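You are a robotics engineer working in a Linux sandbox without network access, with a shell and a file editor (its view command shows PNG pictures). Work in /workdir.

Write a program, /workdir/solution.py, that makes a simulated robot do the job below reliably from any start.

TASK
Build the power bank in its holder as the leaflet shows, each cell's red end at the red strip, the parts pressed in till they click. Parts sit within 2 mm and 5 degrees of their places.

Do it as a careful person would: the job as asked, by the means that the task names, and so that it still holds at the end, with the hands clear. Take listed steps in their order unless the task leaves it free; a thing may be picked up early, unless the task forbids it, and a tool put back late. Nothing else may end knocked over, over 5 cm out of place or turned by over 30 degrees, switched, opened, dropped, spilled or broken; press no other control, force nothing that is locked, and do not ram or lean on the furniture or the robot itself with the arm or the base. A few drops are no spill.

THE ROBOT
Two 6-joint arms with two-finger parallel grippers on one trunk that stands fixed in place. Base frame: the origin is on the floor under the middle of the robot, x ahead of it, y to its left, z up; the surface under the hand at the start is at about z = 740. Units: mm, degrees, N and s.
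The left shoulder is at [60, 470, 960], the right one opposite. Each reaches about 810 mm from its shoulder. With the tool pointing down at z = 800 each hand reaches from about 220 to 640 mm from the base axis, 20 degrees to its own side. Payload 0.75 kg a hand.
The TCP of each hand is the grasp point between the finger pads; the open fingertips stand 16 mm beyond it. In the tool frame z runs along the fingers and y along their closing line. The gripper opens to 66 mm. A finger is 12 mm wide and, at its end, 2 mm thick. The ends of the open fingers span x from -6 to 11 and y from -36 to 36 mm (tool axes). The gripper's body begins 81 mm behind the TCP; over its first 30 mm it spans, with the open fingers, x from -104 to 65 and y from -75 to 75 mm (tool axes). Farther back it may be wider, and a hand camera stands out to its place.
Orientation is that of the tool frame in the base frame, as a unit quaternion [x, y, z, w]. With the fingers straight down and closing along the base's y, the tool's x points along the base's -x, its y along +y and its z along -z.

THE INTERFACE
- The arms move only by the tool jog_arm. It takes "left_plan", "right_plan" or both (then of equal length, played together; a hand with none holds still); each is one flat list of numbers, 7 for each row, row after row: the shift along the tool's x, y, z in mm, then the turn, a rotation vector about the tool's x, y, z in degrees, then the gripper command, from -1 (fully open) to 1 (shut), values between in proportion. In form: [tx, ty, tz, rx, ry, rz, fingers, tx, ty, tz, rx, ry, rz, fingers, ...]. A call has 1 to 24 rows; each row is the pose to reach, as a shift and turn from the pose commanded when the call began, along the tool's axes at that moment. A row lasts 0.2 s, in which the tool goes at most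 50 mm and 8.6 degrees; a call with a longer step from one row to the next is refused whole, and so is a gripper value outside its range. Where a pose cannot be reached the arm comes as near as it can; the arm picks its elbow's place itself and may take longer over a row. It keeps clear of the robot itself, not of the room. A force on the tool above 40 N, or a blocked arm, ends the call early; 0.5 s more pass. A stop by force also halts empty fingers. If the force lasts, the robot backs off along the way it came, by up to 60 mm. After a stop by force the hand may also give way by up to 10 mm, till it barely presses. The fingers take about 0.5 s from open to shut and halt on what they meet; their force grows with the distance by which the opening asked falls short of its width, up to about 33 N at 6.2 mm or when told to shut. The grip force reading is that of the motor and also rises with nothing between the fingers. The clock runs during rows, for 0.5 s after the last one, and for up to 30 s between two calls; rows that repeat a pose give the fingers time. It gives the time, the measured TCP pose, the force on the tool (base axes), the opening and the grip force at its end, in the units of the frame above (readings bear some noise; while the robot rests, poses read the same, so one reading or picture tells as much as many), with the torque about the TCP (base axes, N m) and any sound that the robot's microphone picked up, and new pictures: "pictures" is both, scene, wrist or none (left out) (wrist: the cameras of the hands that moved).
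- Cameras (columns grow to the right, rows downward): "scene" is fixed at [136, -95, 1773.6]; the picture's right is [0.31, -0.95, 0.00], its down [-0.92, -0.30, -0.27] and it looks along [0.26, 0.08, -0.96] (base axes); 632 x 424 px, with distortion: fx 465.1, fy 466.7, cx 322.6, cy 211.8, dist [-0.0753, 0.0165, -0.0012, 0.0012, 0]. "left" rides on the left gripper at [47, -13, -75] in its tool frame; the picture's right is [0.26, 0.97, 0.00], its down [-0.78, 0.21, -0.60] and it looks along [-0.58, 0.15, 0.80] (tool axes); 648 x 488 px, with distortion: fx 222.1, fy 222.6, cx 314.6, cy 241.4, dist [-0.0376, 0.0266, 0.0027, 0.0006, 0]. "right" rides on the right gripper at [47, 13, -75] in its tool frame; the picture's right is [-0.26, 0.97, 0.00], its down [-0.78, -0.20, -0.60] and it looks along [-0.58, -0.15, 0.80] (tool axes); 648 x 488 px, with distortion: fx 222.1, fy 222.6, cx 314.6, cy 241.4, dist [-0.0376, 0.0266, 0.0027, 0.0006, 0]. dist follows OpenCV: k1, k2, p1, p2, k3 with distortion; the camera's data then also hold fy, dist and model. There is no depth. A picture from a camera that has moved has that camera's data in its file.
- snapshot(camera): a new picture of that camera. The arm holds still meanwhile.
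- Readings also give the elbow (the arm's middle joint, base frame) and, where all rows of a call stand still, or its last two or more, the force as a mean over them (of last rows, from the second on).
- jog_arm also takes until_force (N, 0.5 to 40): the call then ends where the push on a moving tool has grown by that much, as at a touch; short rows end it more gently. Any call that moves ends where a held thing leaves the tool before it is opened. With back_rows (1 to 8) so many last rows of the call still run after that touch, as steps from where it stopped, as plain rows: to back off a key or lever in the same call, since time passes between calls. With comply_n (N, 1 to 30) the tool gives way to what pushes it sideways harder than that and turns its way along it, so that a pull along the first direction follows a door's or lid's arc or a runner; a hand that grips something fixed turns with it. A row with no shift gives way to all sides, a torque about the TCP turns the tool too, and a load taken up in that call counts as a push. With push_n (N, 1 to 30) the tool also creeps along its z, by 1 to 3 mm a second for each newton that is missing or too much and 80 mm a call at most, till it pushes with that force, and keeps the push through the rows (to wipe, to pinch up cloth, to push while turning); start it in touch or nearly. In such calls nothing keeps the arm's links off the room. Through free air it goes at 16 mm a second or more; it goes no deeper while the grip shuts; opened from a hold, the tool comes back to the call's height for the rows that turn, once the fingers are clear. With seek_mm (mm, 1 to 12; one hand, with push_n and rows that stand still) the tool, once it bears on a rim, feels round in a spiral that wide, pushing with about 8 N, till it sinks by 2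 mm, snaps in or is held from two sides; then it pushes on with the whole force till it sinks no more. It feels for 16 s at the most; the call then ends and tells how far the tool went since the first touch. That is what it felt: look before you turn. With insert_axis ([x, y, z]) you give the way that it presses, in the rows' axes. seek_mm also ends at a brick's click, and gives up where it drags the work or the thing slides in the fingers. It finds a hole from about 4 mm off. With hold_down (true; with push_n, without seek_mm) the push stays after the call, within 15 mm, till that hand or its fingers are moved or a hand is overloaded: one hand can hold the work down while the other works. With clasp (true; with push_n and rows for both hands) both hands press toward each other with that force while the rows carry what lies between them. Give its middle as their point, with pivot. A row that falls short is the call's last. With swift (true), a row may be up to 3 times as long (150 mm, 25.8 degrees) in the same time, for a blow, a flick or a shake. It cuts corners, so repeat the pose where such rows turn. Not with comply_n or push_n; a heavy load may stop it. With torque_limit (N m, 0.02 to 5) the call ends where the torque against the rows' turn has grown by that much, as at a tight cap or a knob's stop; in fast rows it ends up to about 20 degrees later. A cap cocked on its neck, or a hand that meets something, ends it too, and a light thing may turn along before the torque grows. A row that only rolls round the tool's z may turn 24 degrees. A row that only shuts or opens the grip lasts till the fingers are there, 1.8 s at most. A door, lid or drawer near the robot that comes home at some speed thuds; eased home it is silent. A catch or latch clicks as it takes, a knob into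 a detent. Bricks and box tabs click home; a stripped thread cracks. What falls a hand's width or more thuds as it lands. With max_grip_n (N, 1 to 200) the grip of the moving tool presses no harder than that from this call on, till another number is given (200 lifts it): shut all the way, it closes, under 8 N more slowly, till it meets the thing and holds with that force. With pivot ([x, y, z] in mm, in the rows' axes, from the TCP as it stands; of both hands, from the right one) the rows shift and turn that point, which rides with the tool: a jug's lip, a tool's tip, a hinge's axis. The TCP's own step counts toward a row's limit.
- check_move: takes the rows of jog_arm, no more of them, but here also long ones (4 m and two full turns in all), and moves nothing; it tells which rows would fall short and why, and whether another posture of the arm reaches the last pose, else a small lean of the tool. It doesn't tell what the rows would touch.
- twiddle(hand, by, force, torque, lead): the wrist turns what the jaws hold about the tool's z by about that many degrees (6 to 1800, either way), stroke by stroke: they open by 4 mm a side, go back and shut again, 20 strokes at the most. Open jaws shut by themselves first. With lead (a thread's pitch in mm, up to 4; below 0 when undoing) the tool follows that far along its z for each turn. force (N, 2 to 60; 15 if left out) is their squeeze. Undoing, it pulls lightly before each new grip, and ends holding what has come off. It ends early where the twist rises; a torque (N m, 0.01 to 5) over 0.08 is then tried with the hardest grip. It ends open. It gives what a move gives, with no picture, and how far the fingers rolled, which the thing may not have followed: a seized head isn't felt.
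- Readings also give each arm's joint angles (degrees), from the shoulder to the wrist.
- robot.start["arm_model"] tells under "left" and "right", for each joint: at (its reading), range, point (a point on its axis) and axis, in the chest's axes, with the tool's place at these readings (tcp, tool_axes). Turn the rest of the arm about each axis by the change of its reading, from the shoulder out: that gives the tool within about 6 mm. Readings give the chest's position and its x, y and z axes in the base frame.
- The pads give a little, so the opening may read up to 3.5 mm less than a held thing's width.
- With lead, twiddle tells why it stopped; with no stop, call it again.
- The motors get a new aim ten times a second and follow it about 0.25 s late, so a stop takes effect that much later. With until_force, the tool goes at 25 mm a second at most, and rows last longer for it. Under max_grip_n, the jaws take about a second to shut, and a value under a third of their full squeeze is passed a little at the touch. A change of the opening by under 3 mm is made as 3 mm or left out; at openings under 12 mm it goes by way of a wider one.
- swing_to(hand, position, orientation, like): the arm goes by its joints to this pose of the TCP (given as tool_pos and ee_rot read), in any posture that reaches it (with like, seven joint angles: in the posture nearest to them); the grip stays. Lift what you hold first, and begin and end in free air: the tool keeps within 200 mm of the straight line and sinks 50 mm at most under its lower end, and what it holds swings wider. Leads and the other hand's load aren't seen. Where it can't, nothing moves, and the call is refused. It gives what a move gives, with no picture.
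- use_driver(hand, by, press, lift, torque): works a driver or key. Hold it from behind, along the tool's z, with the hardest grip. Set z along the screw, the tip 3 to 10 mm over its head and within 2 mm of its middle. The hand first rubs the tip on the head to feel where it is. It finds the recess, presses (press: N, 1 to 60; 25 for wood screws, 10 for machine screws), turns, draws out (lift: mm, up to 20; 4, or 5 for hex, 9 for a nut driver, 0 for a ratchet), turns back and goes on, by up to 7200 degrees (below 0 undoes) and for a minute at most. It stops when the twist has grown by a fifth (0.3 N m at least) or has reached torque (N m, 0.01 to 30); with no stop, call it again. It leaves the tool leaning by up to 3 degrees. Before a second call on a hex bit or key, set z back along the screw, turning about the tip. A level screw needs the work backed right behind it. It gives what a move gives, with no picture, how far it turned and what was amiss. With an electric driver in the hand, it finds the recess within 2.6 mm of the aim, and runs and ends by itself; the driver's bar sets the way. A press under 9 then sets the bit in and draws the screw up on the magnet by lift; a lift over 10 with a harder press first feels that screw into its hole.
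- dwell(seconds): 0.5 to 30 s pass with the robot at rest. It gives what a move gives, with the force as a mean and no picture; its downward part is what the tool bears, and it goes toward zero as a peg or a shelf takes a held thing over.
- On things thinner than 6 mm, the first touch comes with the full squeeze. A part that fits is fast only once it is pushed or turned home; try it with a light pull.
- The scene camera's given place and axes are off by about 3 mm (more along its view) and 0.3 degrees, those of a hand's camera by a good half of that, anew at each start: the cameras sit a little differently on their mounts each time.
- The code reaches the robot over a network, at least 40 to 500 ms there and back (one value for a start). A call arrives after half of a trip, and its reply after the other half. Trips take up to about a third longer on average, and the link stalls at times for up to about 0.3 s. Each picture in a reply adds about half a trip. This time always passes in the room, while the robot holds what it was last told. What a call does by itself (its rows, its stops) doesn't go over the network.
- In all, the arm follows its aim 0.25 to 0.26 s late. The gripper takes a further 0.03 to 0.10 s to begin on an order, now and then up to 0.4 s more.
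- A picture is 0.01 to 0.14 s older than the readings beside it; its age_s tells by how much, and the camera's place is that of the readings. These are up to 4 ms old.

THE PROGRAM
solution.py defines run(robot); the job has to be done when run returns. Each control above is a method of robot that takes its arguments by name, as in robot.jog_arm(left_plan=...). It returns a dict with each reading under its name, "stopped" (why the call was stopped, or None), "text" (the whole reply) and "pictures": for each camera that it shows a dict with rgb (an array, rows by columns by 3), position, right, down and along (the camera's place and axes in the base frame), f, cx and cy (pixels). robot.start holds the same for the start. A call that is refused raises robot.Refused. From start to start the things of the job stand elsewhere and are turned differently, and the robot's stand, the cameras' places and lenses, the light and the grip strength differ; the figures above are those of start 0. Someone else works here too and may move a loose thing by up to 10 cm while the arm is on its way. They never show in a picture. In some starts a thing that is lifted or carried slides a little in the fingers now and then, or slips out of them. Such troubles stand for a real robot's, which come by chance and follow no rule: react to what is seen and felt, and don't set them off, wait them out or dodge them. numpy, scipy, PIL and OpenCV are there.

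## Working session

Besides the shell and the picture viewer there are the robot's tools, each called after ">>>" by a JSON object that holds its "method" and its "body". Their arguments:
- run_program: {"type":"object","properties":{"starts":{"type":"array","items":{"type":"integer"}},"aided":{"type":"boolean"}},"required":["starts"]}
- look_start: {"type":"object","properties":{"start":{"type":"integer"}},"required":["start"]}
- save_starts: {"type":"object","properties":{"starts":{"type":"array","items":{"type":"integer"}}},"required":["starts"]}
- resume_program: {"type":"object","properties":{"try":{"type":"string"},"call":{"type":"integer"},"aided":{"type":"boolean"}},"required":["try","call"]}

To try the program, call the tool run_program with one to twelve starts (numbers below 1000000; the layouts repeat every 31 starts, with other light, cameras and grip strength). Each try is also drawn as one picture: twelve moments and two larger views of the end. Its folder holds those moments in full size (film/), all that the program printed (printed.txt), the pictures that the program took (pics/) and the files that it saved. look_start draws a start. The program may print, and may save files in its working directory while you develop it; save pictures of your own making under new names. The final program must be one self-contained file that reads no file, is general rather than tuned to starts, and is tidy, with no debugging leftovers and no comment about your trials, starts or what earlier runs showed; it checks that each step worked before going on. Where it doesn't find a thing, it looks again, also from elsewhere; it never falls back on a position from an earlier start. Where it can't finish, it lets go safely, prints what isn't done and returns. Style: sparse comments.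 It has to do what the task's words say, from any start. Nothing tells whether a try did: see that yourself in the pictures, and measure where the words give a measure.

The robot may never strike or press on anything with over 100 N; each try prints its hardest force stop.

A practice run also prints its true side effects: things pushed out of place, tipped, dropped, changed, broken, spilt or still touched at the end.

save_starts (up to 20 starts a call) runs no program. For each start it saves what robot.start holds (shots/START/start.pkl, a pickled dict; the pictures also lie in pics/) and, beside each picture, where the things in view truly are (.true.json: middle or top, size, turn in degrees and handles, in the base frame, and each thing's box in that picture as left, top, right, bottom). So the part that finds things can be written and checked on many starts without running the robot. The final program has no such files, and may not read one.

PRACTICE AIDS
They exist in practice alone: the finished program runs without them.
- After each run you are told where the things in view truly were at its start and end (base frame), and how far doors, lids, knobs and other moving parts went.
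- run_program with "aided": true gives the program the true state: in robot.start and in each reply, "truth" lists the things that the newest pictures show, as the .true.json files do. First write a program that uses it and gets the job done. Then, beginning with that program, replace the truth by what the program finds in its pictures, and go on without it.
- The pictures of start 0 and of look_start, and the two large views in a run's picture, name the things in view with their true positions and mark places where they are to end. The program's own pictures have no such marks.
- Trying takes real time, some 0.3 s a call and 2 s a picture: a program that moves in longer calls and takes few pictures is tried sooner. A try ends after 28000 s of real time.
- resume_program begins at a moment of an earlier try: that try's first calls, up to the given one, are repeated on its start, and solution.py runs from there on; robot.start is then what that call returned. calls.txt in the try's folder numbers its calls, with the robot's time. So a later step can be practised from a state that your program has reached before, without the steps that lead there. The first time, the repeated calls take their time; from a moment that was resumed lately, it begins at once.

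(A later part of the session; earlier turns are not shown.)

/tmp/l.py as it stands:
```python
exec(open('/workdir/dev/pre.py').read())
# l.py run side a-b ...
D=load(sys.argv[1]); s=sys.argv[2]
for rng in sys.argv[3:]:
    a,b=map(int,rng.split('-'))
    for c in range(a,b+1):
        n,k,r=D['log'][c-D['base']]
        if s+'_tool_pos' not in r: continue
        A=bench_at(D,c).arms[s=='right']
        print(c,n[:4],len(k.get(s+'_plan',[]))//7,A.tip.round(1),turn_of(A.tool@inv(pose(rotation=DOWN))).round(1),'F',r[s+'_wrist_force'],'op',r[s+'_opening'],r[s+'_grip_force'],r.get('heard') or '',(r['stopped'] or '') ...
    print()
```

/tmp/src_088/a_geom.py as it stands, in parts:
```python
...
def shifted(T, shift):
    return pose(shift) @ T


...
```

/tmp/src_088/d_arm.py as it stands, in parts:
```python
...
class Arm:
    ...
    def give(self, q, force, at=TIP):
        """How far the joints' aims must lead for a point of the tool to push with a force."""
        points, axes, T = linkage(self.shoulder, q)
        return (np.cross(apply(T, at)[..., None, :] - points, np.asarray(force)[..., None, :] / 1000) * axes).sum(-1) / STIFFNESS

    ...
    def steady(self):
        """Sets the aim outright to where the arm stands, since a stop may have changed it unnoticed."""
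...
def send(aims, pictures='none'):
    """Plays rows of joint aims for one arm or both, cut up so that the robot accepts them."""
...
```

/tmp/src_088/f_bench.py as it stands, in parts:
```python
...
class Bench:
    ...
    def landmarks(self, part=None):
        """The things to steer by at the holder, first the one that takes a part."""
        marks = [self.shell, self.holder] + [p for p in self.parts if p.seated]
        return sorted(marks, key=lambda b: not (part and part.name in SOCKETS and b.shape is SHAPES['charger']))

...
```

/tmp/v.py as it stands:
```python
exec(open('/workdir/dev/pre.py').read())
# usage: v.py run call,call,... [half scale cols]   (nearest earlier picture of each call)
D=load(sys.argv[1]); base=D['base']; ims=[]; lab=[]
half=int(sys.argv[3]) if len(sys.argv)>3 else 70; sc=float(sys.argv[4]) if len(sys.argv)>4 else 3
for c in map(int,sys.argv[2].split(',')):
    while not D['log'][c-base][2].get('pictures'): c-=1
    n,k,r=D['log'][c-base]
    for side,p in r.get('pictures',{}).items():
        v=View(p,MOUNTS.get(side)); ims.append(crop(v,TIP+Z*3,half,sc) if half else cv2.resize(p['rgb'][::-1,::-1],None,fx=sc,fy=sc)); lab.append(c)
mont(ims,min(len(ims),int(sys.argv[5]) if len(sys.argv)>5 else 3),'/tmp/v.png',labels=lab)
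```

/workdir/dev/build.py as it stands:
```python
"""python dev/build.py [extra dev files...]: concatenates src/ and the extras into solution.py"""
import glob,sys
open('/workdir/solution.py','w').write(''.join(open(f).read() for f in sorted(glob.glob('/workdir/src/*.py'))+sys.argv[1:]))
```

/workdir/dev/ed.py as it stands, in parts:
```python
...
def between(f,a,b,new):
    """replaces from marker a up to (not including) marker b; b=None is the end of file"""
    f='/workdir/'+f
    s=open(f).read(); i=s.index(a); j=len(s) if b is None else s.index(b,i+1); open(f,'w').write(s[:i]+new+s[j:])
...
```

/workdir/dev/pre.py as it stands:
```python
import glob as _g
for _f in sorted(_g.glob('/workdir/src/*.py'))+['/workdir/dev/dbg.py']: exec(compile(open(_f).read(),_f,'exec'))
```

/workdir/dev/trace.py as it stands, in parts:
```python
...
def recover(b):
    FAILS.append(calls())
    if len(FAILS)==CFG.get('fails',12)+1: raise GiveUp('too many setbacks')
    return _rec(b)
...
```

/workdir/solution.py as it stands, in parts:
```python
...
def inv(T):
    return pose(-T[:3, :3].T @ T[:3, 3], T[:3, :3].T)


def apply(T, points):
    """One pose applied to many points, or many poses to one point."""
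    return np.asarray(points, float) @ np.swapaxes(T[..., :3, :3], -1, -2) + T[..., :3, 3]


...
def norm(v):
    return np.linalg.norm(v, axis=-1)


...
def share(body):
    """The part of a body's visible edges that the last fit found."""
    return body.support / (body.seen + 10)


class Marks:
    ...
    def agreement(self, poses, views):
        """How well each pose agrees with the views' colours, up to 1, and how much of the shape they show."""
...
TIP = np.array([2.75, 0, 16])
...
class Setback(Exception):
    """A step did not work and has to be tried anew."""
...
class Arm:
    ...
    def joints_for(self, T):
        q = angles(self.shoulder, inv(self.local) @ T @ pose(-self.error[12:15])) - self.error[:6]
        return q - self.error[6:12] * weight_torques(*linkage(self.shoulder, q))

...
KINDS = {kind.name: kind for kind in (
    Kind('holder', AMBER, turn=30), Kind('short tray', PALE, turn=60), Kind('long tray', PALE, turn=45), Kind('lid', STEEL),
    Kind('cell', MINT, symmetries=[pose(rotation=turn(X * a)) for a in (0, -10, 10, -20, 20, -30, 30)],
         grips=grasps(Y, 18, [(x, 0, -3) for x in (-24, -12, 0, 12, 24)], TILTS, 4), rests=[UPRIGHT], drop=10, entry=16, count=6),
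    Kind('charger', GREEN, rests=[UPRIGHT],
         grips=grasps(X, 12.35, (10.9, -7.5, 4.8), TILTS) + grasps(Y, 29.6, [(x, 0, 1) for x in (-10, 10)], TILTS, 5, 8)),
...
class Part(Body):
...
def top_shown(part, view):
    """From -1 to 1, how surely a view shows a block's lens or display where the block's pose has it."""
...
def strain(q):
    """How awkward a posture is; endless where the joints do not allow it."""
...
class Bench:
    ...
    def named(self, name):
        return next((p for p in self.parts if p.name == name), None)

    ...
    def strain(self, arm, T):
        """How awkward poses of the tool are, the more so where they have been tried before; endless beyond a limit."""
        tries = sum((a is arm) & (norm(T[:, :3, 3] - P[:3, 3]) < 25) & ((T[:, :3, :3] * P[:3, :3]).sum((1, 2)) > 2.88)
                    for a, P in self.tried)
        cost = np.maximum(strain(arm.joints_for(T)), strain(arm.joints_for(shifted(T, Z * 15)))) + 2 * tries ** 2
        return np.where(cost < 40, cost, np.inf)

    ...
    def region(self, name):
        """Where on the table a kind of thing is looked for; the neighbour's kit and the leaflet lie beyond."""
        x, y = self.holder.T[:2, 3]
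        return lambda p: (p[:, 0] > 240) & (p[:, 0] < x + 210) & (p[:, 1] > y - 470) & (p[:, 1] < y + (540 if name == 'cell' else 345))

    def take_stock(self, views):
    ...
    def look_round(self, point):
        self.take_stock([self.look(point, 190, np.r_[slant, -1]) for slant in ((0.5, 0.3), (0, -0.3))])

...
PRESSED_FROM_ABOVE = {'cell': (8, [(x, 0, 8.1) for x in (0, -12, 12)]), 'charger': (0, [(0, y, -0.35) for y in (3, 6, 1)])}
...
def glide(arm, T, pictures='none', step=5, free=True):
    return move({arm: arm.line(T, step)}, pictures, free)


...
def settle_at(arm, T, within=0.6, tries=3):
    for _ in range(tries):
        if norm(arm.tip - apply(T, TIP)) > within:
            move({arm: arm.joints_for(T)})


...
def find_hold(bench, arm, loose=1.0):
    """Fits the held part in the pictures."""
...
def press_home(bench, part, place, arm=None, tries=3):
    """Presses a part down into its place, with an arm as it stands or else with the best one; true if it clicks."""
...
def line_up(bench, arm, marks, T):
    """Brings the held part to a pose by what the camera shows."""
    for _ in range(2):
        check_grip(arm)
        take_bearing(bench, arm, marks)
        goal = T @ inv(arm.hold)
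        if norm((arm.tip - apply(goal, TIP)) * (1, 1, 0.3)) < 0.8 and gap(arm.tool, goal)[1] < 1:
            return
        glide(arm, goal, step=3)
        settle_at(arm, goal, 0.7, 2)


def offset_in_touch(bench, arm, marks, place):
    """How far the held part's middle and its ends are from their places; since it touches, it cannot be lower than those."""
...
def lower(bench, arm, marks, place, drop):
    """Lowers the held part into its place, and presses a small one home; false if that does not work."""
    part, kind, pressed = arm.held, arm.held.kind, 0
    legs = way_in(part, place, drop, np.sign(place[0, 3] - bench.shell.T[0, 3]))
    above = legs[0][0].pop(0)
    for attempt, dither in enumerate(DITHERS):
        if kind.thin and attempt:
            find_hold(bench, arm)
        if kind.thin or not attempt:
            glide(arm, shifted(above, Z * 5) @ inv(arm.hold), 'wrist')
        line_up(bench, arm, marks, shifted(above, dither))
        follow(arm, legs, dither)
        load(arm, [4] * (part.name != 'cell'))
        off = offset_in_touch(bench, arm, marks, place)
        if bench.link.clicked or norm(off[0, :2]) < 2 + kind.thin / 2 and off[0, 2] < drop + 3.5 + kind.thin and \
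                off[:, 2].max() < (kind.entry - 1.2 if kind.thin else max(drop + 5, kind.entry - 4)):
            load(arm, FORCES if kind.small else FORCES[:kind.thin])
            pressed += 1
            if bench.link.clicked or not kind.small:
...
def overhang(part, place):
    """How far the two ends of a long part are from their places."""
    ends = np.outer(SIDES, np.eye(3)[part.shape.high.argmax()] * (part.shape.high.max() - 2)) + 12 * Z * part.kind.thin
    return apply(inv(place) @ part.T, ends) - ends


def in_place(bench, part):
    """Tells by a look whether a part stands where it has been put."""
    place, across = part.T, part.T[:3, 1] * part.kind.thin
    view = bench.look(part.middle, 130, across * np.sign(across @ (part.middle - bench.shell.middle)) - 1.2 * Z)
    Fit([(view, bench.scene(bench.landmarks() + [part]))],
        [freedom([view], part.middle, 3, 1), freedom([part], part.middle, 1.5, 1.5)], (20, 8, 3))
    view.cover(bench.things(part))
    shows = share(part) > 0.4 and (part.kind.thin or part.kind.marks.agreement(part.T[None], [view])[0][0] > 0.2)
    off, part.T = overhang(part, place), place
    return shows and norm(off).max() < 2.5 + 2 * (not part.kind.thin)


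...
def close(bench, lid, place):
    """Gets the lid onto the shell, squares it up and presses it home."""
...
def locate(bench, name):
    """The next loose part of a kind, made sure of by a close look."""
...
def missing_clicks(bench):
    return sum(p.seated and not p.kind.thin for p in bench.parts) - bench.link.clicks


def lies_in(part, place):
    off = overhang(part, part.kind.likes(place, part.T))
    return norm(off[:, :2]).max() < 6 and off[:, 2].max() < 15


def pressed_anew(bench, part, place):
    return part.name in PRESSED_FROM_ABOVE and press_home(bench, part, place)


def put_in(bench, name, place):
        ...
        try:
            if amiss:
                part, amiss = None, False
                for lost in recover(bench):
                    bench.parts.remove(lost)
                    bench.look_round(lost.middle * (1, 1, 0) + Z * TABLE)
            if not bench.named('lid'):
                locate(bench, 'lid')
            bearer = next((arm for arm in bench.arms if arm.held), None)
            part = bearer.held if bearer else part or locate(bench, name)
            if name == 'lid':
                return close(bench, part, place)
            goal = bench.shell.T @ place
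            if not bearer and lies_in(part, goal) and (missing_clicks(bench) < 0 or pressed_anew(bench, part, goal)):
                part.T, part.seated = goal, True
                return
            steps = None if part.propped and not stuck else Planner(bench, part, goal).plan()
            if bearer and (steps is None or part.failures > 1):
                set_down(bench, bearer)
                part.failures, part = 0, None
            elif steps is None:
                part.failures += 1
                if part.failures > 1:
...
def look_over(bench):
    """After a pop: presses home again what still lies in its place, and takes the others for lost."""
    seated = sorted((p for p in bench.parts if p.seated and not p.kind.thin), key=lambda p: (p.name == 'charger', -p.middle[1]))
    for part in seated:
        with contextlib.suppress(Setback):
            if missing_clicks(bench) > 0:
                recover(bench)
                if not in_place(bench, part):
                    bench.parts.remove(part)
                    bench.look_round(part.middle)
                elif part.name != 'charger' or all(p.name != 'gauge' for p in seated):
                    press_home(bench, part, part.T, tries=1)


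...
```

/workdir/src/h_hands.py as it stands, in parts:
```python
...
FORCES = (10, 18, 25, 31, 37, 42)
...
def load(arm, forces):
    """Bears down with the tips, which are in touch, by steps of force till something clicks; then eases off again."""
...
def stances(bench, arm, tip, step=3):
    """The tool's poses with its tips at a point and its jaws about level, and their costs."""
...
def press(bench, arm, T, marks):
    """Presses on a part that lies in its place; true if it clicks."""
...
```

```bash
cd /workdir && ./e <<'EOF'
sub(F,"""        return lambda p: (p[:, 0] > 240) & (p[:, 0] < x + 210) & (p[:, 1] > y - 470) & (p[:, 1] < y + (540 if name == 'cell' else 345))
""","""        far, left = x + (180 if KINDS[name].small else 210), y + (540 if name == 'cell' else 345)
        return lambda p: (p[:, 0] > 240) & (p[:, 0] < far) & (p[:, 1] > y - 470) & (p[:, 1] < left)
""")
sub(H,"""        glide(arm, goal, step=3)
        settle_at(arm, goal, 0.7, 2)
""","""        glide(arm, goal, step=3)
        settle_at(arm, goal, 0.7, 2)
    if norm(arm.tip - apply(goal, TIP)) > 5:
        raise Setback('an arm is off its way')
""")
sub(H,"""        if kind.thin and attempt:
            find_hold(bench, arm)
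""","""        if kind.thin and attempt:
            find_hold(bench, arm)
        if attempt and strain(arm.joints_for(place @ inv(arm.hold))) > 40:
            raise Setback(f'the {part.name} has shifted in the fingers')
""")
sub(H,"""    shows = share(part) > 0.4 and (part.kind.thin or part.kind.marks.agreement(part.T[None], [view])[0][0] > 0.2)
    off, part.T = overhang(part, place), place
    return shows and norm(off).max() < 2.5 + 2 * (not part.kind.thin)
""","""    if part.name == 'gauge':  # in its socket, its sides are in deep shade
        shows = top_shown(part, view) > 0.3
    else:
        shows = part.kind.thin or part.kind.marks.agreement(part.T[None], [view])[0][0] > 0.2
    off, part.T = overhang(part, place), place
    return shows and share(part) > 0.4 and norm(off).max() < 2.5 + 2 * (not part.kind.thin)
""")
sub(J,"""def pressed_anew(bench, part, place):
    return part.name in PRESSED_FROM_ABOVE and press_home(bench, part, place)
""","""def fallen_in(bench, name, place):
    \"\"\"A small part that is lost, if it stands in its socket.\"\"\"
    if KINDS[name].small and not bench.named(name):
        part = Part(name, place)
        bench.parts.append(part)
        if in_place(bench, part):
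            return part
        bench.parts.remove(part)
    return None
""")
sub(J,"""            bearer = next((arm for arm in bench.arms if arm.held), None)
            part = bearer.held if bearer else part or locate(bench, name)
            if name == 'lid':
                return close(bench, part, place)
            goal = bench.shell.T @ place
            if not bearer and lies_in(part, goal) and (missing_clicks(bench) < 0 or pressed_anew(bench, part, goal)):
""","""            bearer, goal = next((arm for arm in bench.arms if arm.held), None), bench.shell.T @ place
            part = bearer.held if bearer else part or fallen_in(bench, name, goal) or locate(bench, name)
            if name == 'lid':
                return close(bench, part, place)
            if not bearer and lies_in(part, goal) and (missing_clicks(bench) < 0 or not part.kind.thin and press_home(bench, part, goal)):
""")
sub(J,"""            if missing_clicks(bench) > 0:
                recover(bench)
                if not in_place(bench, part):
                    bench.parts.remove(part)
                    bench.look_round(part.middle)
                elif part.name != 'charger' or all(p.name != 'gauge' for p in seated):
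                    press_home(bench, part, part.T, tries=1)
""","""            covered = part.name == 'charger' and any(p.name == 'gauge' and p.seated for p in bench.parts)
            if missing_clicks(bench) > 0 and not covered:
                recover(bench)
                if in_place(bench, part):
                    press_home(bench, part, part.T, tries=1)
                else:
                    bench.parts.remove(part)
                    bench.look_round(part.middle)
""")
EOF
cat dev/r5.py; grep -n "in_place\|line_up\|fallen" dev/trace.py; python dev/build.py; awk 'length>140' solution.py
```

```text
def run(robot):
    robot=Rec(robot); VERB[0]=CFG.get('v',2); LOUD[0]=CFG.get('loud',1)
    try:
        t=robot.start['t']; best=None
        for name,call in CFG['sts']:
            D=pickle.load(open(glob.glob('/workdir/runs/'+name)[0]+'/log.pkl','rb')); r=D['log'][call-D['base']][2]
            d=norm(np.subtract(r['left_tool_pos'],robot.start['left_tool_pos']))+norm(np.subtract(r['right_tool_pos'],robot.start['right_tool_pos']))+abs(r['t']-t)/10
            if best is None or d<best[0]: best=d,name,call
        b=resumed(robot,*best[1:])
        exec(CFG.get('pre',''))
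        for k in CFG['steps']: put_in(b,*STEPS[k]); look_over(b)
        if CFG.get('finish'):
            globals()['prepare']=lambda b:0; build(b)
        if CFG.get('withdraw'): withdraw(b)
    except GiveUp as e: say(0,'GIVEUP',e)
    except Exception: crash()
    finally: finish()
56:traced('in_place',lambda r,c,b,p:say(1 if r else 0,' in place',p.name,r,'%.2f'%share(p),tr(p)))
```

```bash
cd /workdir && ./mk r5 "sts=[('089_start303',401)],steps=[],loud=1,fails=3,withdraw=1,pre='b.named(\"guard\").seated=True;look_over(b)'"
```

```text
(no output)
```

>>> {"method": "resume_program", "body": {"try": "089_start303", "call": 401, "aided": true}}

```text
start 303: the program ran to its end; ended at 1034 s after 37 calls; force stops 1, the hardest at 40 N; side effects: none; picture: runs/090_start303/film.png
truly, at the start (base frame, mm): red contact strip middle [628.0, 300.0, 754.0], turned -90.0 degrees; white contact strip middle [582.0, 300.0, 754.0], turned -90.0 degrees; protection board middle [606.0, -150.0, 754.0], turned -105.0 degrees; round cell middle [320.0, 462.0, 749.0], turned -46.0 degrees; round cell middle [333.0, 264.0, 749.0], turned -167.0 degrees; round cell middle [417.0, 156.0, 749.0], turned 68.0 degrees; round cell middle [503.0, 354.0, 755.0], turned -90.0 degrees; round cell middle [503.0, 300.0, 755.0], turned -90.0 degrees; round cell middle [503.0, 246.0, 755.0], turned 90.0 degrees; charger board middle [558.0, -223.0, 759.0], turned -109.0 degrees; charge gauge middle [408.0, -209.0, 751.0], turned 165.0 degrees; power button middle [343.0, -99.0, 744.0], turned -41.0 degrees; torch module middle [499.0, -232.0, 751.0], turned 165.0 degrees; upper shell middle [402.0, 65.0, 767.0], turned -90.0 degrees; parts board middle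 [527.0, -165.0, 747.0], turned -105.0 degrees; lower shell middle [535.0, 65.0, 762.0], turned -90.0 degrees
truly, at the end (base frame, mm): red contact strip middle [628.0, 300.0, 754.0], turned -90.0 degrees; white contact strip middle [582.0, 300.0, 754.0], turned -90.0 degrees; protection board middle [535.0, 16.0, 767.0], turned 0.0 degrees; round cell middle [320.0, 462.0, 749.0], turned -46.0 degrees; round cell middle [333.0, 264.0, 749.0], turned -167.0 degrees; round cell middle [417.0, 156.0, 749.0], turned 68.0 degrees; round cell middle [503.0, 354.0, 755.0], turned -90.0 degrees; round cell middle [503.0, 300.0, 755.0], turned -90.0 degrees; round cell middle [503.0, 246.0, 755.0], turned 90.0 degrees; charger board middle [534.0, -6.0, 762.0], turned -90.0 degrees; charge gauge middle [534.0, 1.0, 768.0], turned 90.0 degrees; power button middle [509.0, 1.0, 768.0], turned -81.0 degrees; torch module middle [560.0, -10.0, 767.0], turned 90.0 degrees; upper shell middle [402.0, 65.0, 767.0], turned -90.0 degrees; thumb nut middle [450.0, 495.0, 758.0], turned -90.0 degrees; thumb nut middle [450.0, 445.0, 758.0], turned -90.0 degrees
406  in place gauge True 0.84 true [535   1 769] t0 y91 761-778
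419  load True 4 [-0.9 -4.4 -0.9] [6.6, 5.1, 27.6] stopped in row 3 (right hand): the force on the tool passed its limit at 40 N (the readings are from after the stop); the commanded pose is now the measured one
421  pressed home gauge True
425  in place button True 0.83 true [509   1 769] t0 y-81 761-778
433  load True 1 [ 0.  -1.1 -0.8] [5.0, 5.3, 13.3] 
435  pressed home button True
435 LOOKED OVER 2 0
steps  | clicks 4 calls 438 cpu 3
```

```bash
cd /workdir && ./mk r5 "sts=[('089_start303',401)],steps=[2],loud=1,fails=3,withdraw=1,pre='b.named(\"guard\").seated=True;b.parts.remove(b.named(\"gauge\"))'"
```

```text
(no output)
```

>>> {"method": "resume_program", "body": {"try": "089_start303", "call": 401, "aided": true}}

```text
start 303: the program ran to its end; ended at 1431 s after 113 calls; force stops 1, the hardest at 44 N; side effects: none; picture: runs/091_start303/film.png
truly, at the start (base frame, mm): red contact strip middle [628.0, 300.0, 754.0], turned -90.0 degrees; white contact strip middle [582.0, 300.0, 754.0], turned -90.0 degrees; protection board middle [606.0, -150.0, 754.0], turned -105.0 degrees; round cell middle [320.0, 462.0, 749.0], turned -46.0 degrees; round cell middle [333.0, 264.0, 749.0], turned -167.0 degrees; round cell middle [417.0, 156.0, 749.0], turned 68.0 degrees; round cell middle [503.0, 354.0, 755.0], turned -90.0 degrees; round cell middle [503.0, 300.0, 755.0], turned -90.0 degrees; round cell middle [503.0, 246.0, 755.0], turned 90.0 degrees; charger board middle [558.0, -223.0, 759.0], turned -109.0 degrees; charge gauge middle [408.0, -209.0, 751.0], turned 165.0 degrees; power button middle [343.0, -99.0, 744.0], turned -41.0 degrees; torch module middle [499.0, -232.0, 751.0], turned 165.0 degrees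; upper shell middle [402.0, 65.0, 767.0], turned -90.0 degrees; parts board middle [527.0, -165.0, 747.0], turned -105.0 degrees; lower shell middle [535.0, 65.0, 762.0], turned -90.0 degrees
truly, at the end (base frame, mm): red contact strip middle [628.0, 300.0, 754.0], turned -90.0 degrees; white contact strip middle [582.0, 300.0, 754.0], turned -90.0 degrees; protection board middle [535.0, 16.0, 767.0], turned 0.0 degrees; round cell middle [320.0, 462.0, 749.0], turned -46.0 degrees; round cell middle [417.0, 156.0, 749.0], turned 68.0 degrees; round cell middle [503.0, 354.0, 755.0], turned -90.0 degrees; round cell middle [503.0, 300.0, 755.0], turned -90.0 degrees; round cell middle [503.0, 246.0, 755.0], turned 90.0 degrees; charger board middle [534.0, -6.0, 762.0], turned -90.0 degrees; charge gauge middle [538.0, 1.0, 770.0], turned 88.0 degrees; power button middle [509.0, 1.0, 769.0], turned -94.0 degrees; torch module middle [560.0, -10.0, 767.0], turned 90.0 degrees; upper shell middle [402.0, 65.0, 767.0], turned -90.0 degrees; lower shell middle [535.0, 65.0, 762.0], turned -90.0 degrees; parts board middle [527.0, -165.0, 747.0], turned -105.0 degrees; parts board middle [510.0, 300.0, 746.0], turned -90.0 degrees
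ol passed its limit at 44 N (the readings are from after the stop); the commanded pose is now the measured one
418  pressed home gauge False
418 PLAN gauge None
424 EXAMINE gauge True [533.8   4.9 763.4] z[-0.07 -1.   -0.  ] h-4 true [534   2 768] t90 y137 763-774
424 PLAN gauge None
426 SETBACK in fetch the gauge is not where it was
438 EXAMINE gauge True [532.7  -3.7 760.4] z[-0.05 -1.   -0.  ] h-3 true [534   2 768] t90 y137 763-774
438 PLAN gauge None
448 SETBACK in check_grip the gauge is not in the fingers as it should be
456 STOCK short 1.09 [ 525 -168  748] | long  0.00 [511 297 746] | lid 0.96 [402  63 765] | cell 0.00 [504 298 754] | cell 0.00 [505 244 755] | cell 0.00 [505 351 754] | cell 0.00 [321 462 749] | cell 0.00 [333 263 749] | cell 0.00 [418 155 749] | red s 0.00 [629 296 756] | white 0.00 [584 297 754]
457  in place gauge False 0.27 true [538   1 770] t77 y88 763-777
466 STOCK short 1.14 [ 526 -167  748] | long  1.14 [513 298 746] | lid 1.22 [403  64 764] | cell 1.16 [505 298 754] | cell 1.20 [506 243 753] | cell 1.14 [506 352 754] | cell 1.02 [323 462 747] | cell 1.02 [334 264 748] | cell 0.77 [417 154 748] | red s 0.73 [630 297 755] | white 0.64 [584 297 754]
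476 STOCK short 1.10 [ 527 -167  748] | long  0.93 [513 298 746] | lid 1.14 [403  64 766] | cell 1.23 [504 298 755] | cell 1.06 [505 244 755] | cell 1.18 [505 353 755] | cell 1.02 [323 462 747] | cell 1.06 [335 262 747] | cell 0.99 [419 154 750] | red s 0.99 [630 296 756] | white 0.66 [584 296 756] | gauge 0.89 [538   0 770]
484 EXAMINE gauge True [521.6  -7.2 771. ] z[-0.98 -0.18  0.  ] h-113 true [538   1 770] t77 y88 763-777
484 PLAN gauge pick:r/54@1 rest:r/36@1 pick:r/54@0 seat:r/36@0
487 SETBACK in pick the gauge is not where it was
491 EXAMINE gauge False [524.   -5.9 774.1] z[-0.99 -0.15 -0.  ] h126 true [538   1 770] t77 y88 763-777
493 STOCK short 1.10 [ 527 -167  748] | long  0.75 [513 297 746] | lid 1.10 [402  63 765] | cell 1.08 [504 299 754] | cell 1.14 [505 244 755] | cell 0.90 [505 353 754] | cell 1.02 [323 462 747] | cell 0.74 [334 264 748] | cell 0.99 [419 154 750] | red s 0.65 [630 295 755] | white 0.55 [583 296 756] | gauge 0.78 [539   1 768]
501 EXAMINE gauge True [538.6  -1.4 768.4] z[-0.04 -0.97  0.22] h-3 true [538   1 770] t77 y88 763-777
510 EXAMINE gauge True [533.2   2.6 768.2] z[-1.    0.04  0.02] h-92 true [538   1 770] t77 y88 763-777
514 SETBACK in fetch the gauge is not where it was
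514 GIVEUP too many setbacks
steps  | clicks 2 calls 514 cpu 193
```

```bash
cd /workdir && head -12 runs/091_start303/trace.txt | cut -c1-200; python /tmp/l.py 091_start303 right 402-418 | cut -c1-200; head -8 runs/090_start303/trace.txt | cut -c1-200;  python /tmp/l.py 090_start303 right 406-421 | cut -c1-200; python /tmp/v.py 091_start303 410,424 100 2.5 2
```

```text
402  look [ 0.21 -0.07 -0.98] 127
402  in place gauge True 0.84 true [535   1 769] t0 y91 761-778
405  bearing True [0.2 1.1 0.7] sh 0.75 
416  load False 5 [ -3.2 -17.9 -15.9] [1.5, -0.6, 33.2] stopped in row 3 (right hand): the force on the tool passed its limit at 44 N (the readings are from after the stop); the commanded pose is now 
418  pressed home gauge False
418 PLAN gauge None
420  look [ 0.2   0.06 -0.98] 132
422  look [ 0.17 -0.78 -0.6 ] 121
424  look [ 0.01  0.75 -0.66] 125
424 EXAMINE gauge True [533.8   4.9 763.4] z[-0.07 -1.   -0.  ] h-4 true [534   2 768] t90 y137 763-774
424 PLAN gauge None
426  refit [0.5 0.5 1.6] [-0. -0.  0.] sc 0.25 sh 0.28 [534.2   5.3 765. ] z[-0.07 -1.    0.  ] h-4 true [534   2 768] t90 y137 763-774
402 jog_ 0 [ 390.  -469.3  977.9] [-0.  -9.2  7.9] F [7.5, 1.0, 1.5] op 17.5 0.0  
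403 jog_ 0 [ 390.  -469.3  977.9] [-0.  -9.2  7.9] F [5.3, 0.9, 0.2] op 17.5 0.1  
404 jog_ 24 [ 578.  -115.1  898.1] [-33.1 -18.  138.4] F [-13.7, -11.2, -0.1] op 0.0 22.7  
405 jog_ 10 [539.5  -0.4 789.8] [  45.1   11.8 -173.7] F [-14.2, -16.5, 2.3] op 0.0 22.5  
406 jog_ 7 [538.8  -2.2 780.6] [-45.  -11.5 173.6] F [3.8, 4.2, 2.0] op 0.0 22.2  
407 jog_ 3 [538.5   0.6 785.2] [-44.4 -12.2 173.4] F [-4.8, -5.5, -3.5] op 0.0 22.2  
408 jog_ 3 [538.4  -0.9 782.5] [-44.6 -11.9 173.5] F [14.7, 16.6, -4.8] op 0.0 22.2  
409 jog_ 3 [539.   -0.2 783.2] [-45.1 -12.1 173.5] F [5.9, 7.3, -4.0] op 0.0 22.7  
410 jog_ 6 [540.2   0.2 780.6] [-45.6 -12.3 173.4] F [1.1, 0.4, 3.7] op 0.0 23.5  
411 jog_ 3 [539.2  -1.4 778.3] [-45.2 -11.7 173.5] F [-4.1, -4.5, 11.2] op 0.0 22.5  
412 jog_ 3 [539.6  -3.1 777.9] [-45.3 -10.8 173.6] F [-2.1, -3.7, 18.9] op 0.0 22.3  
413 jog_ 3 [539.4  -3.8 777.3] [-45.  -10.6 173.5] F [1.8, 0.1, 23.7] op 0.0 22.8  
414 jog_ 3 [539.4  -4.2 777.2] [-45.  -10.4 173.6] F [5.2, 2.5, 27.6] op 0.0 22.4  
415 jog_ 3 [539.3  -4.6 777.4] [-44.9 -10.3 173.5] F [1.5, -0.6, 33.2] op 0.0 22.5  
416 jog_ 3 [536.9 -17.7 764.7] [-43.   -6.  174.2] F [1.2, 1.4, -0.3] op 0.0 0.1  stopped in row 3 (right hand): the force
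417 jog_ 8 [540.4 -15.6 795.8] [-43.9  -7.2 173.3] F [-1.3, -1.5, -5.1] op 0.0 0.1  
418 jog_ 8 [542.6 -13.3 838.3] [-44.7  -8.6 172.4] F [-2.1, -0.5, -6.0] op 0.0 0.0  

406  look [ 0.23 -0.04 -0.97] 126
406  in place gauge True 0.84 true [535   1 769] t0 y91 761-778
409  bearing True [0.1 1.  0.2] sh 0.74 
419  load True 4 [-0.9 -4.4 -0.9] [6.6, 5.1, 27.6] stopped in row 3 (right hand): the force on the tool passed its limit at 40 N (the readings are from after the stop); the commanded pose is now the m
421  pressed home gauge True
425  look [-0.04  0.17 -0.99] 128
425  in place button True 0.83 true [509   1 769] t0 y-81 761-778
426  bearing True [1.1 1.  1.1] sh 0.78 
406 jog_ 0 [ 389.3 -470.2  976.9] [-0.1 -9.4  7.8] F [-1.6, -0.5, -0.2] op 17.5 0.1  
407 jog_ 0 [ 389.3 -470.2  976.9] [-0.1 -9.4  7.8] F [-0.4, -0.5, -0.2] op 17.5 0.0  
408 jog_ 24 [ 578.3 -115.6  898.8] [-33.  -18.3 138.8] F [-13.9, -10.9, -1.0] op 0.0 22.9  
409 jog_ 10 [539.6  -0.8 790. ] [-45.1 -12.1 173.8] F [-13.3, -16.2, 2.9] op 0.0 22.7  
410 jog_ 7 [540.1  -0.1 784.4] [-45.3 -12.2 173.6] F [1.4, -0.8, 3.2] op 0.0 23.1  
411 jog_ 3 [538.7  -1.5 782.2] [-44.7 -11.9 173.3] F [10.8, 12.1, -3.5] op 0.0 22.7  
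412 jog_ 3 [538.8  -1.8 782.5] [-44.9 -11.6 173.6] F [-3.7, -4.7, -2.7] op 0.0 22.3  
413 jog_ 3 [538.6  -1.4 782.8] [-44.9 -11.6 173.6] F [-9.9, -12.6, 0.5] op 0.0 22.4  
414 jog_ 6 [539.6   0.  778.7] [-45.2 -12.2 173.3] F [-10.8, -12.2, 3.8] op 0.0 22.7  
415 jog_ 3 [539.3  -1.5 777.8] [-45.1 -11.4 173.4] F [4.1, 5.6, 12.1] op 0.0 22.7  
416 jog_ 3 [540.   -3.1 777.4] [-45.3 -10.9 173.3] F [1.5, -0.8, 18.2] op 0.0 22.8  
417 jog_ 3 [539.   -3.8 777.2] [-44.8 -10.5 173.2] F [4.4, 2.9, 23.4] op 0.0 22.8  
418 jog_ 3 [539.   -4.7 777.1] [-44.8 -10.2 173.1] F [6.6, 5.1, 27.6] op 0.0 22.5  
419 jog_ 3 [538.7  -4.3 777.8] [-45.  -10.1 173.2] F [3.3, 3.0, -0.6] op 0.0 0.1 snap stopped in row 3 (right hand): the force
420 jog_ 8 [542.1  -0.2 811.1] [-46.5 -12.  172.2] F [0.0, -1.0, -5.7] op 0.0 0.0  
421 jog_ 8 [544.1   3.1 853.7] [-47.6 -13.8 171.3] F [-0.3, -0.6, -6.4] op 0.0 0.1  
```

View /tmp/v.png

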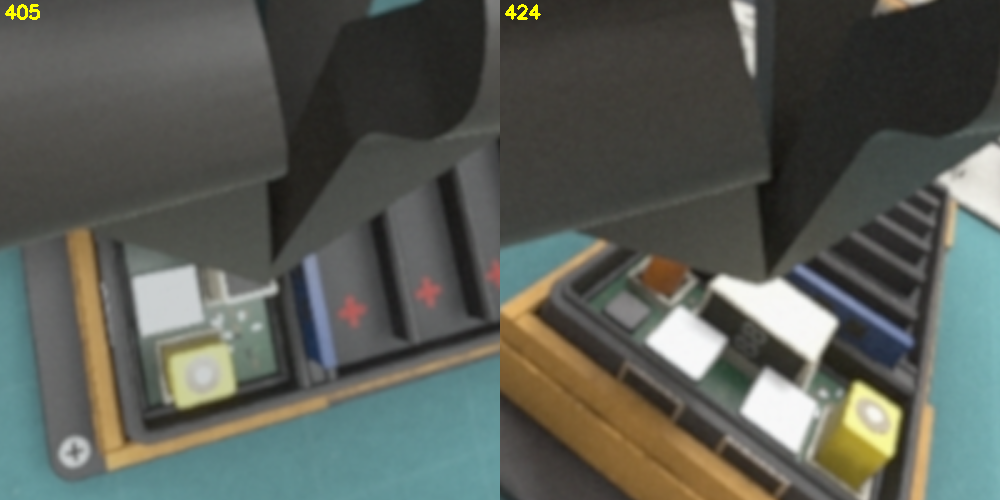

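```bash
cd /workdir && grep -n "'load'\|def _load\|load" dev/trace.py | head; ./e <<'EOF'
between(H,"def load(arm, forces):","def stances(","""def load(arm, forces, narrow=False):
    \"\"\"Bears down with the tips, which are in touch, by steps of force till something clicks; then eases off again.\"\"\"
    start, tip, lead, low, back = arm.aim, arm.tip, arm.give(arm.q, -Z), 0, np.zeros(6)
    with contextlib.suppress(Setback):
        for force in forces:
            if not arm.link.clicked:
                send({arm: start + back + np.outer(np.linspace(low, force, 4)[1:], lead)})
                low = force
                if narrow:  # the tips creep sideways under load
                    back += arm.joints_for(shifted(arm.tool, (tip - arm.tip) * (1, 1, 0))) - arm.joints_for(arm.tool)
        if low:
            send({arm: start + np.outer((0.5, 0), low * lead + back)})
    if arm.tip[2] > tip[2] + 10:
        arm.steady()


""")
sub(H,"def press(bench, arm, T, marks):","def press(bench, arm, T, marks, narrow=False):")
sub(H,"    load(arm, FORCES)\n","    load(arm, FORCES, narrow)\n")
sub(H,"press(bench, arm, shifted(T, point - lowest_corner), bench.landmarks(part)) for point","press(bench, arm, shifted(T, point - lowest_corner), bench.landmarks(part), part.kind.small) for point")
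EOF
sed -n 40,75p dev/trace.py | cut -c1-260
```

```text
43:traced('load',lambda r,c,a,f,*_:f and say(1+(len(f)==1),' load',a.link.clicked,len(LOG)-c[1]-1,(a.tip-c[0]).round(1),LOG[-2][2][a.side+'_wrist_force'],a.reply['stopped'] or ''),lambda a,*_:(a.tip,len(LOG)))
        s='rel %s %s sh %.2f %s'%((T[:3,3]-P[:3,3]).round(1),turn_of(T@inv(P)).round(1),share(a.held),tr(a.held))
    say(2,' bearing',r,(a.tip-c).round(1),'sh %.2f'%(sum(x.support for x in m)/(1+sum(x.seen for x in m))),s)
traced('take_bearing',_tb,lambda b,a,*_:a.tip)
traced('load',lambda r,c,a,f,*_:f and say(1+(len(f)==1),' load',a.link.clicked,len(LOG)-c[1]-1,(a.tip-c[0]).round(1),LOG[-2][2][a.side+'_wrist_force'],a.reply['stopped'] or ''),lambda a,*_:(a.tip,len(LOG)))
traced('offset_in_touch',lambda r,c,b,a,*_:say(1,' touch',r[0].round(1),'ends',r[1].round(1),r[2].round(1),tr(a.held)))
traced('Bench.examine',lambda r,c,b,p:say(1,'EXAMINE',p.name,r,ps(p),tr(p)))
traced('pick',lambda r,c,b,p,*a:say(2,' picked'))
traced('check_grip',lambda *a:0)
for _n in ('seat','rest','hand_over','recover','locate','close','lay_lid','touch','prepare'): traced(_n,lambda *a:0)
traced('put_in',lambda r,c,b,n,p:(MARKS.append('%s%d'%(n[:2],calls())),say(1,'DONE',n)))
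traced('fetch',lambda r,*a:say(0,'FETCH',r))
traced('shove',lambda r,c,b,p:say(0,'SHOVE',r,(p.middle-c).round()),lambda b,p:p.middle)
traced('set_down',lambda *a:say(0,'SET DOWN'))
traced('Bench.take_stock',lambda r,c,b,v:say(1,'STOCK',' | '.join('%s %.2f %s'%(p.name[:5],p.score,p.middle.round().astype(int)) for p in b.parts if not p.seated)))
traced('inspect_lid',lambda r,c,b,lid:say(1,' overhang',*overhang(lid,b.shell.T@STEPS[-1][1]).round(1),'%.2f'%share(lid),tr(lid)))
traced('wipe',lambda r,c,b,l,s,e:say(1,' wiped',s,e))
traced('in_place',lambda r,c,b,p:say(1 if r else 0,' in place',p.name,r,'%.2f'%share(p),tr(p)))
traced('press_home',lambda r,c,b,p,*a,**k:say(1 if r else 0,' pressed home',p.name,r))
traced('look_over',lambda r,c,b:c>0 and say(0,'LOOKED OVER',c,missing_clicks(b)),lambda b:missing_clicks(b))
traced('let_go',lambda r,c,a,*_:calls()-c>1 and say(0,'WEDGED',calls()-c,a.opening),lambda *a:calls())
_rec=recover
def recover(b):
    FAILS.append(calls())
    if len(FAILS)==CFG.get('fails',12)+1: raise GiveUp('too many setbacks')
    return _rec(b)
FAILS=[]
traced('Bench.look',lambda r,c,b,t,*a,**k:say(2,' look',unit(t-r.T[:3,3]).round(2),'%.0f'%norm(t-r.T[:3,3])))
_refine=refine
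def refine(part,views,*a,**k):
    import sys
    T=part.T; m=part.middle; _refine(part,views,*a,**k)
    if sys._getframe(1).f_code.co_name=='find_top' and VERB[0]>2: print('   way',part.T[:3,2].round(1),part.T[:3,0].round(1),'%.2f %.2f'%(part.score,share(part)))
    if sys._getframe(1).f_code.co_name=='reach': say(2,' refit',(part.middle-m).round(1),turn_of(part.T@inv(T)).round(0),'sc %.2f sh %.2f'%(part.score,share(part)),ps(part),tr(part))
traced('Bench.__init__',lambda r,c,b,*a:BENCH.append(b))
def _fl(r,c,b,lid,h,m=()):
    P=b.shell.T@STEPS[-1][1]; E=inv(P)@lid.T
```

```bash
cd /workdir && ./mk r5 "sts=[('089_start303',401)],steps=[2],loud=1,fails=0,withdraw=0,pre='b.named(\"guard\").seated=True;b.parts.remove(b.named(\"gauge\"))'"
```

```text
(no output)
```

>>> {"method": "resume_program", "body": {"try": "089_start303", "call": 401, "aided": true}}

```text
start 303: the program ran to its end; ended at 987 s after 16 calls; force stops 1, the hardest at 40 N; side effects: none; picture: runs/092_start303/film.png
truly, at the start (base frame, mm): red contact strip middle [628.0, 300.0, 754.0], turned -90.0 degrees; white contact strip middle [582.0, 300.0, 754.0], turned -90.0 degrees; protection board middle [606.0, -150.0, 754.0], turned -105.0 degrees; round cell middle [320.0, 462.0, 749.0], turned -46.0 degrees; round cell middle [333.0, 264.0, 749.0], turned -167.0 degrees; round cell middle [417.0, 156.0, 749.0], turned 68.0 degrees; round cell middle [503.0, 354.0, 755.0], turned -90.0 degrees; round cell middle [503.0, 300.0, 755.0], turned -90.0 degrees; round cell middle [503.0, 246.0, 755.0], turned 90.0 degrees; charger board middle [558.0, -223.0, 759.0], turned -109.0 degrees; charge gauge middle [408.0, -209.0, 751.0], turned 165.0 degrees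; power button middle [343.0, -99.0, 744.0], turned -41.0 degrees; torch module middle [499.0, -232.0, 751.0], turned 165.0 degrees; upper shell middle [402.0, 65.0, 767.0], turned -90.0 degrees; parts board middle [527.0, -165.0, 747.0], turned -105.0 degrees; lower shell middle [535.0, 65.0, 762.0], turned -90.0 degrees
truly, at the end (base frame, mm): red contact strip middle [628.0, 300.0, 754.0], turned -90.0 degrees; white contact strip middle [582.0, 300.0, 754.0], turned -90.0 degrees; protection board middle [536.0, 15.0, 767.0], turned 0.0 degrees; round cell middle [320.0, 462.0, 749.0], turned -46.0 degrees; round cell middle [333.0, 264.0, 749.0], turned -167.0 degrees; round cell middle [417.0, 156.0, 749.0], turned 68.0 degrees; round cell middle [503.0, 354.0, 755.0], turned -90.0 degrees; round cell middle [503.0, 300.0, 755.0], turned -90.0 degrees; round cell middle [503.0, 246.0, 755.0], turned 90.0 degrees; charger board middle [535.0, -7.0, 762.0], turned -90.0 degrees; charge gauge middle [535.0, 1.0, 768.0], turned 91.0 degrees; power button middle [510.0, 0.0, 769.0], turned -66.0 degrees; torch module middle [561.0, -11.0, 767.0], turned 90.0 degrees; upper shell middle [402.0, 65.0, 767.0], turned -90.0 degrees; lower shell middle [535.0, 65.0, 762.0], turned -90.0 degrees; parts board middle [402.0, 65.0, 756.0], turned -88.0 degrees
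402  in place gauge True 0.83 true [535   1 769] t0 y91 761-778
415  load True 4 [-0.4 -1.4 -0.9] [-6.1, -10.2, 28.6] stopped in row 3 (right hand): the force on the tool passed its limit at 40 N (the readings are from after the stop); the commanded pose is now the measured one
417  pressed home gauge True
417 DONE gauge
417 GIVEUP too many setbacks
steps ga417 | clicks 3 calls 417 cpu 2
```

```bash
cd /workdir && python /tmp/l.py 092_start303 right 405-420 | cut -c1-140
```

```text
405 jog_ 10 [539.4  -0.2 789.7] [  45.2   11.7 -173.8] F [-13.7, -17.3, 1.9] op 0.0 22.8  
406 jog_ 6 [538.6  -1.3 782.6] [-45.  -11.8 173.6] F [3.7, 4.0, 2.9] op 0.0 22.9  
407 jog_ 3 [537.6   0.6 782.9] [-44.2 -12.2 173.7] F [-13.7, -16.1, 2.2] op 0.0 22.7  
408 jog_ 3 [537.7  -1.  780. ] [-44.6 -11.7 173.8] F [12.7, 15.2, -5.5] op 0.0 22.2  
409 jog_ 3 [538.9  -1.1 781.3] [-45.2 -11.7 173.5] F [4.0, 3.4, -5.2] op 0.0 22.1  
410 jog_ 5 [539.2  -0.2 779.3] [-45.2 -12.1 173.4] F [-10.7, -15.0, 3.1] op 0.0 22.7  
411 jog_ 3 [539.1  -2.1 778.2] [-45.  -11.3 173.4] F [-7.4, -9.3, 11.6] op 0.0 22.8  
412 jog_ 3 [539.6  -2.8 777.7] [-44.9 -10.6 173.4] F [-6.1, -8.8, 18.6] op 0.0 22.8  
413 jog_ 3 [539.5  -2.7 777.4] [-44.5 -10.  173.3] F [-7.1, -11.4, 22.7] op 0.0 22.5  
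414 jog_ 3 [539.3  -3.4 777.3] [-43.9  -9.3 173.1] F [-6.1, -10.2, 28.6] op 0.0 22.4  
415 jog_ 3 [538.8  -1.6 778.4] [-44.   -8.8 173. ] F [1.5, 2.8, 0.7] op 0.0 0.1 snap stopped in row 3 (right hand): the force
416 jog_ 8 [542.5   2.9 814.7] [-45.9 -11.  172.1] F [4.4, 5.6, -5.0] op 0.0 0.1  
417 jog_ 8 [544.3   5.6 860.8] [-47.2 -13.  171.4] F [-2.9, -1.3, -5.6] op 0.0 0.0  Traceback (most recent call last):
  File "/tmp/l.py", line 7, in <module>
    n,k,r=D['log'][c-D['base']]
          ~~~~~~~~^^^^^^^^^^^^^
IndexError: list index out of range
```

```bash
cd /workdir && cp -r src /tmp/src_092 && ./mk r1 "loud=0,fails=20"
```

```text
(no output)
```

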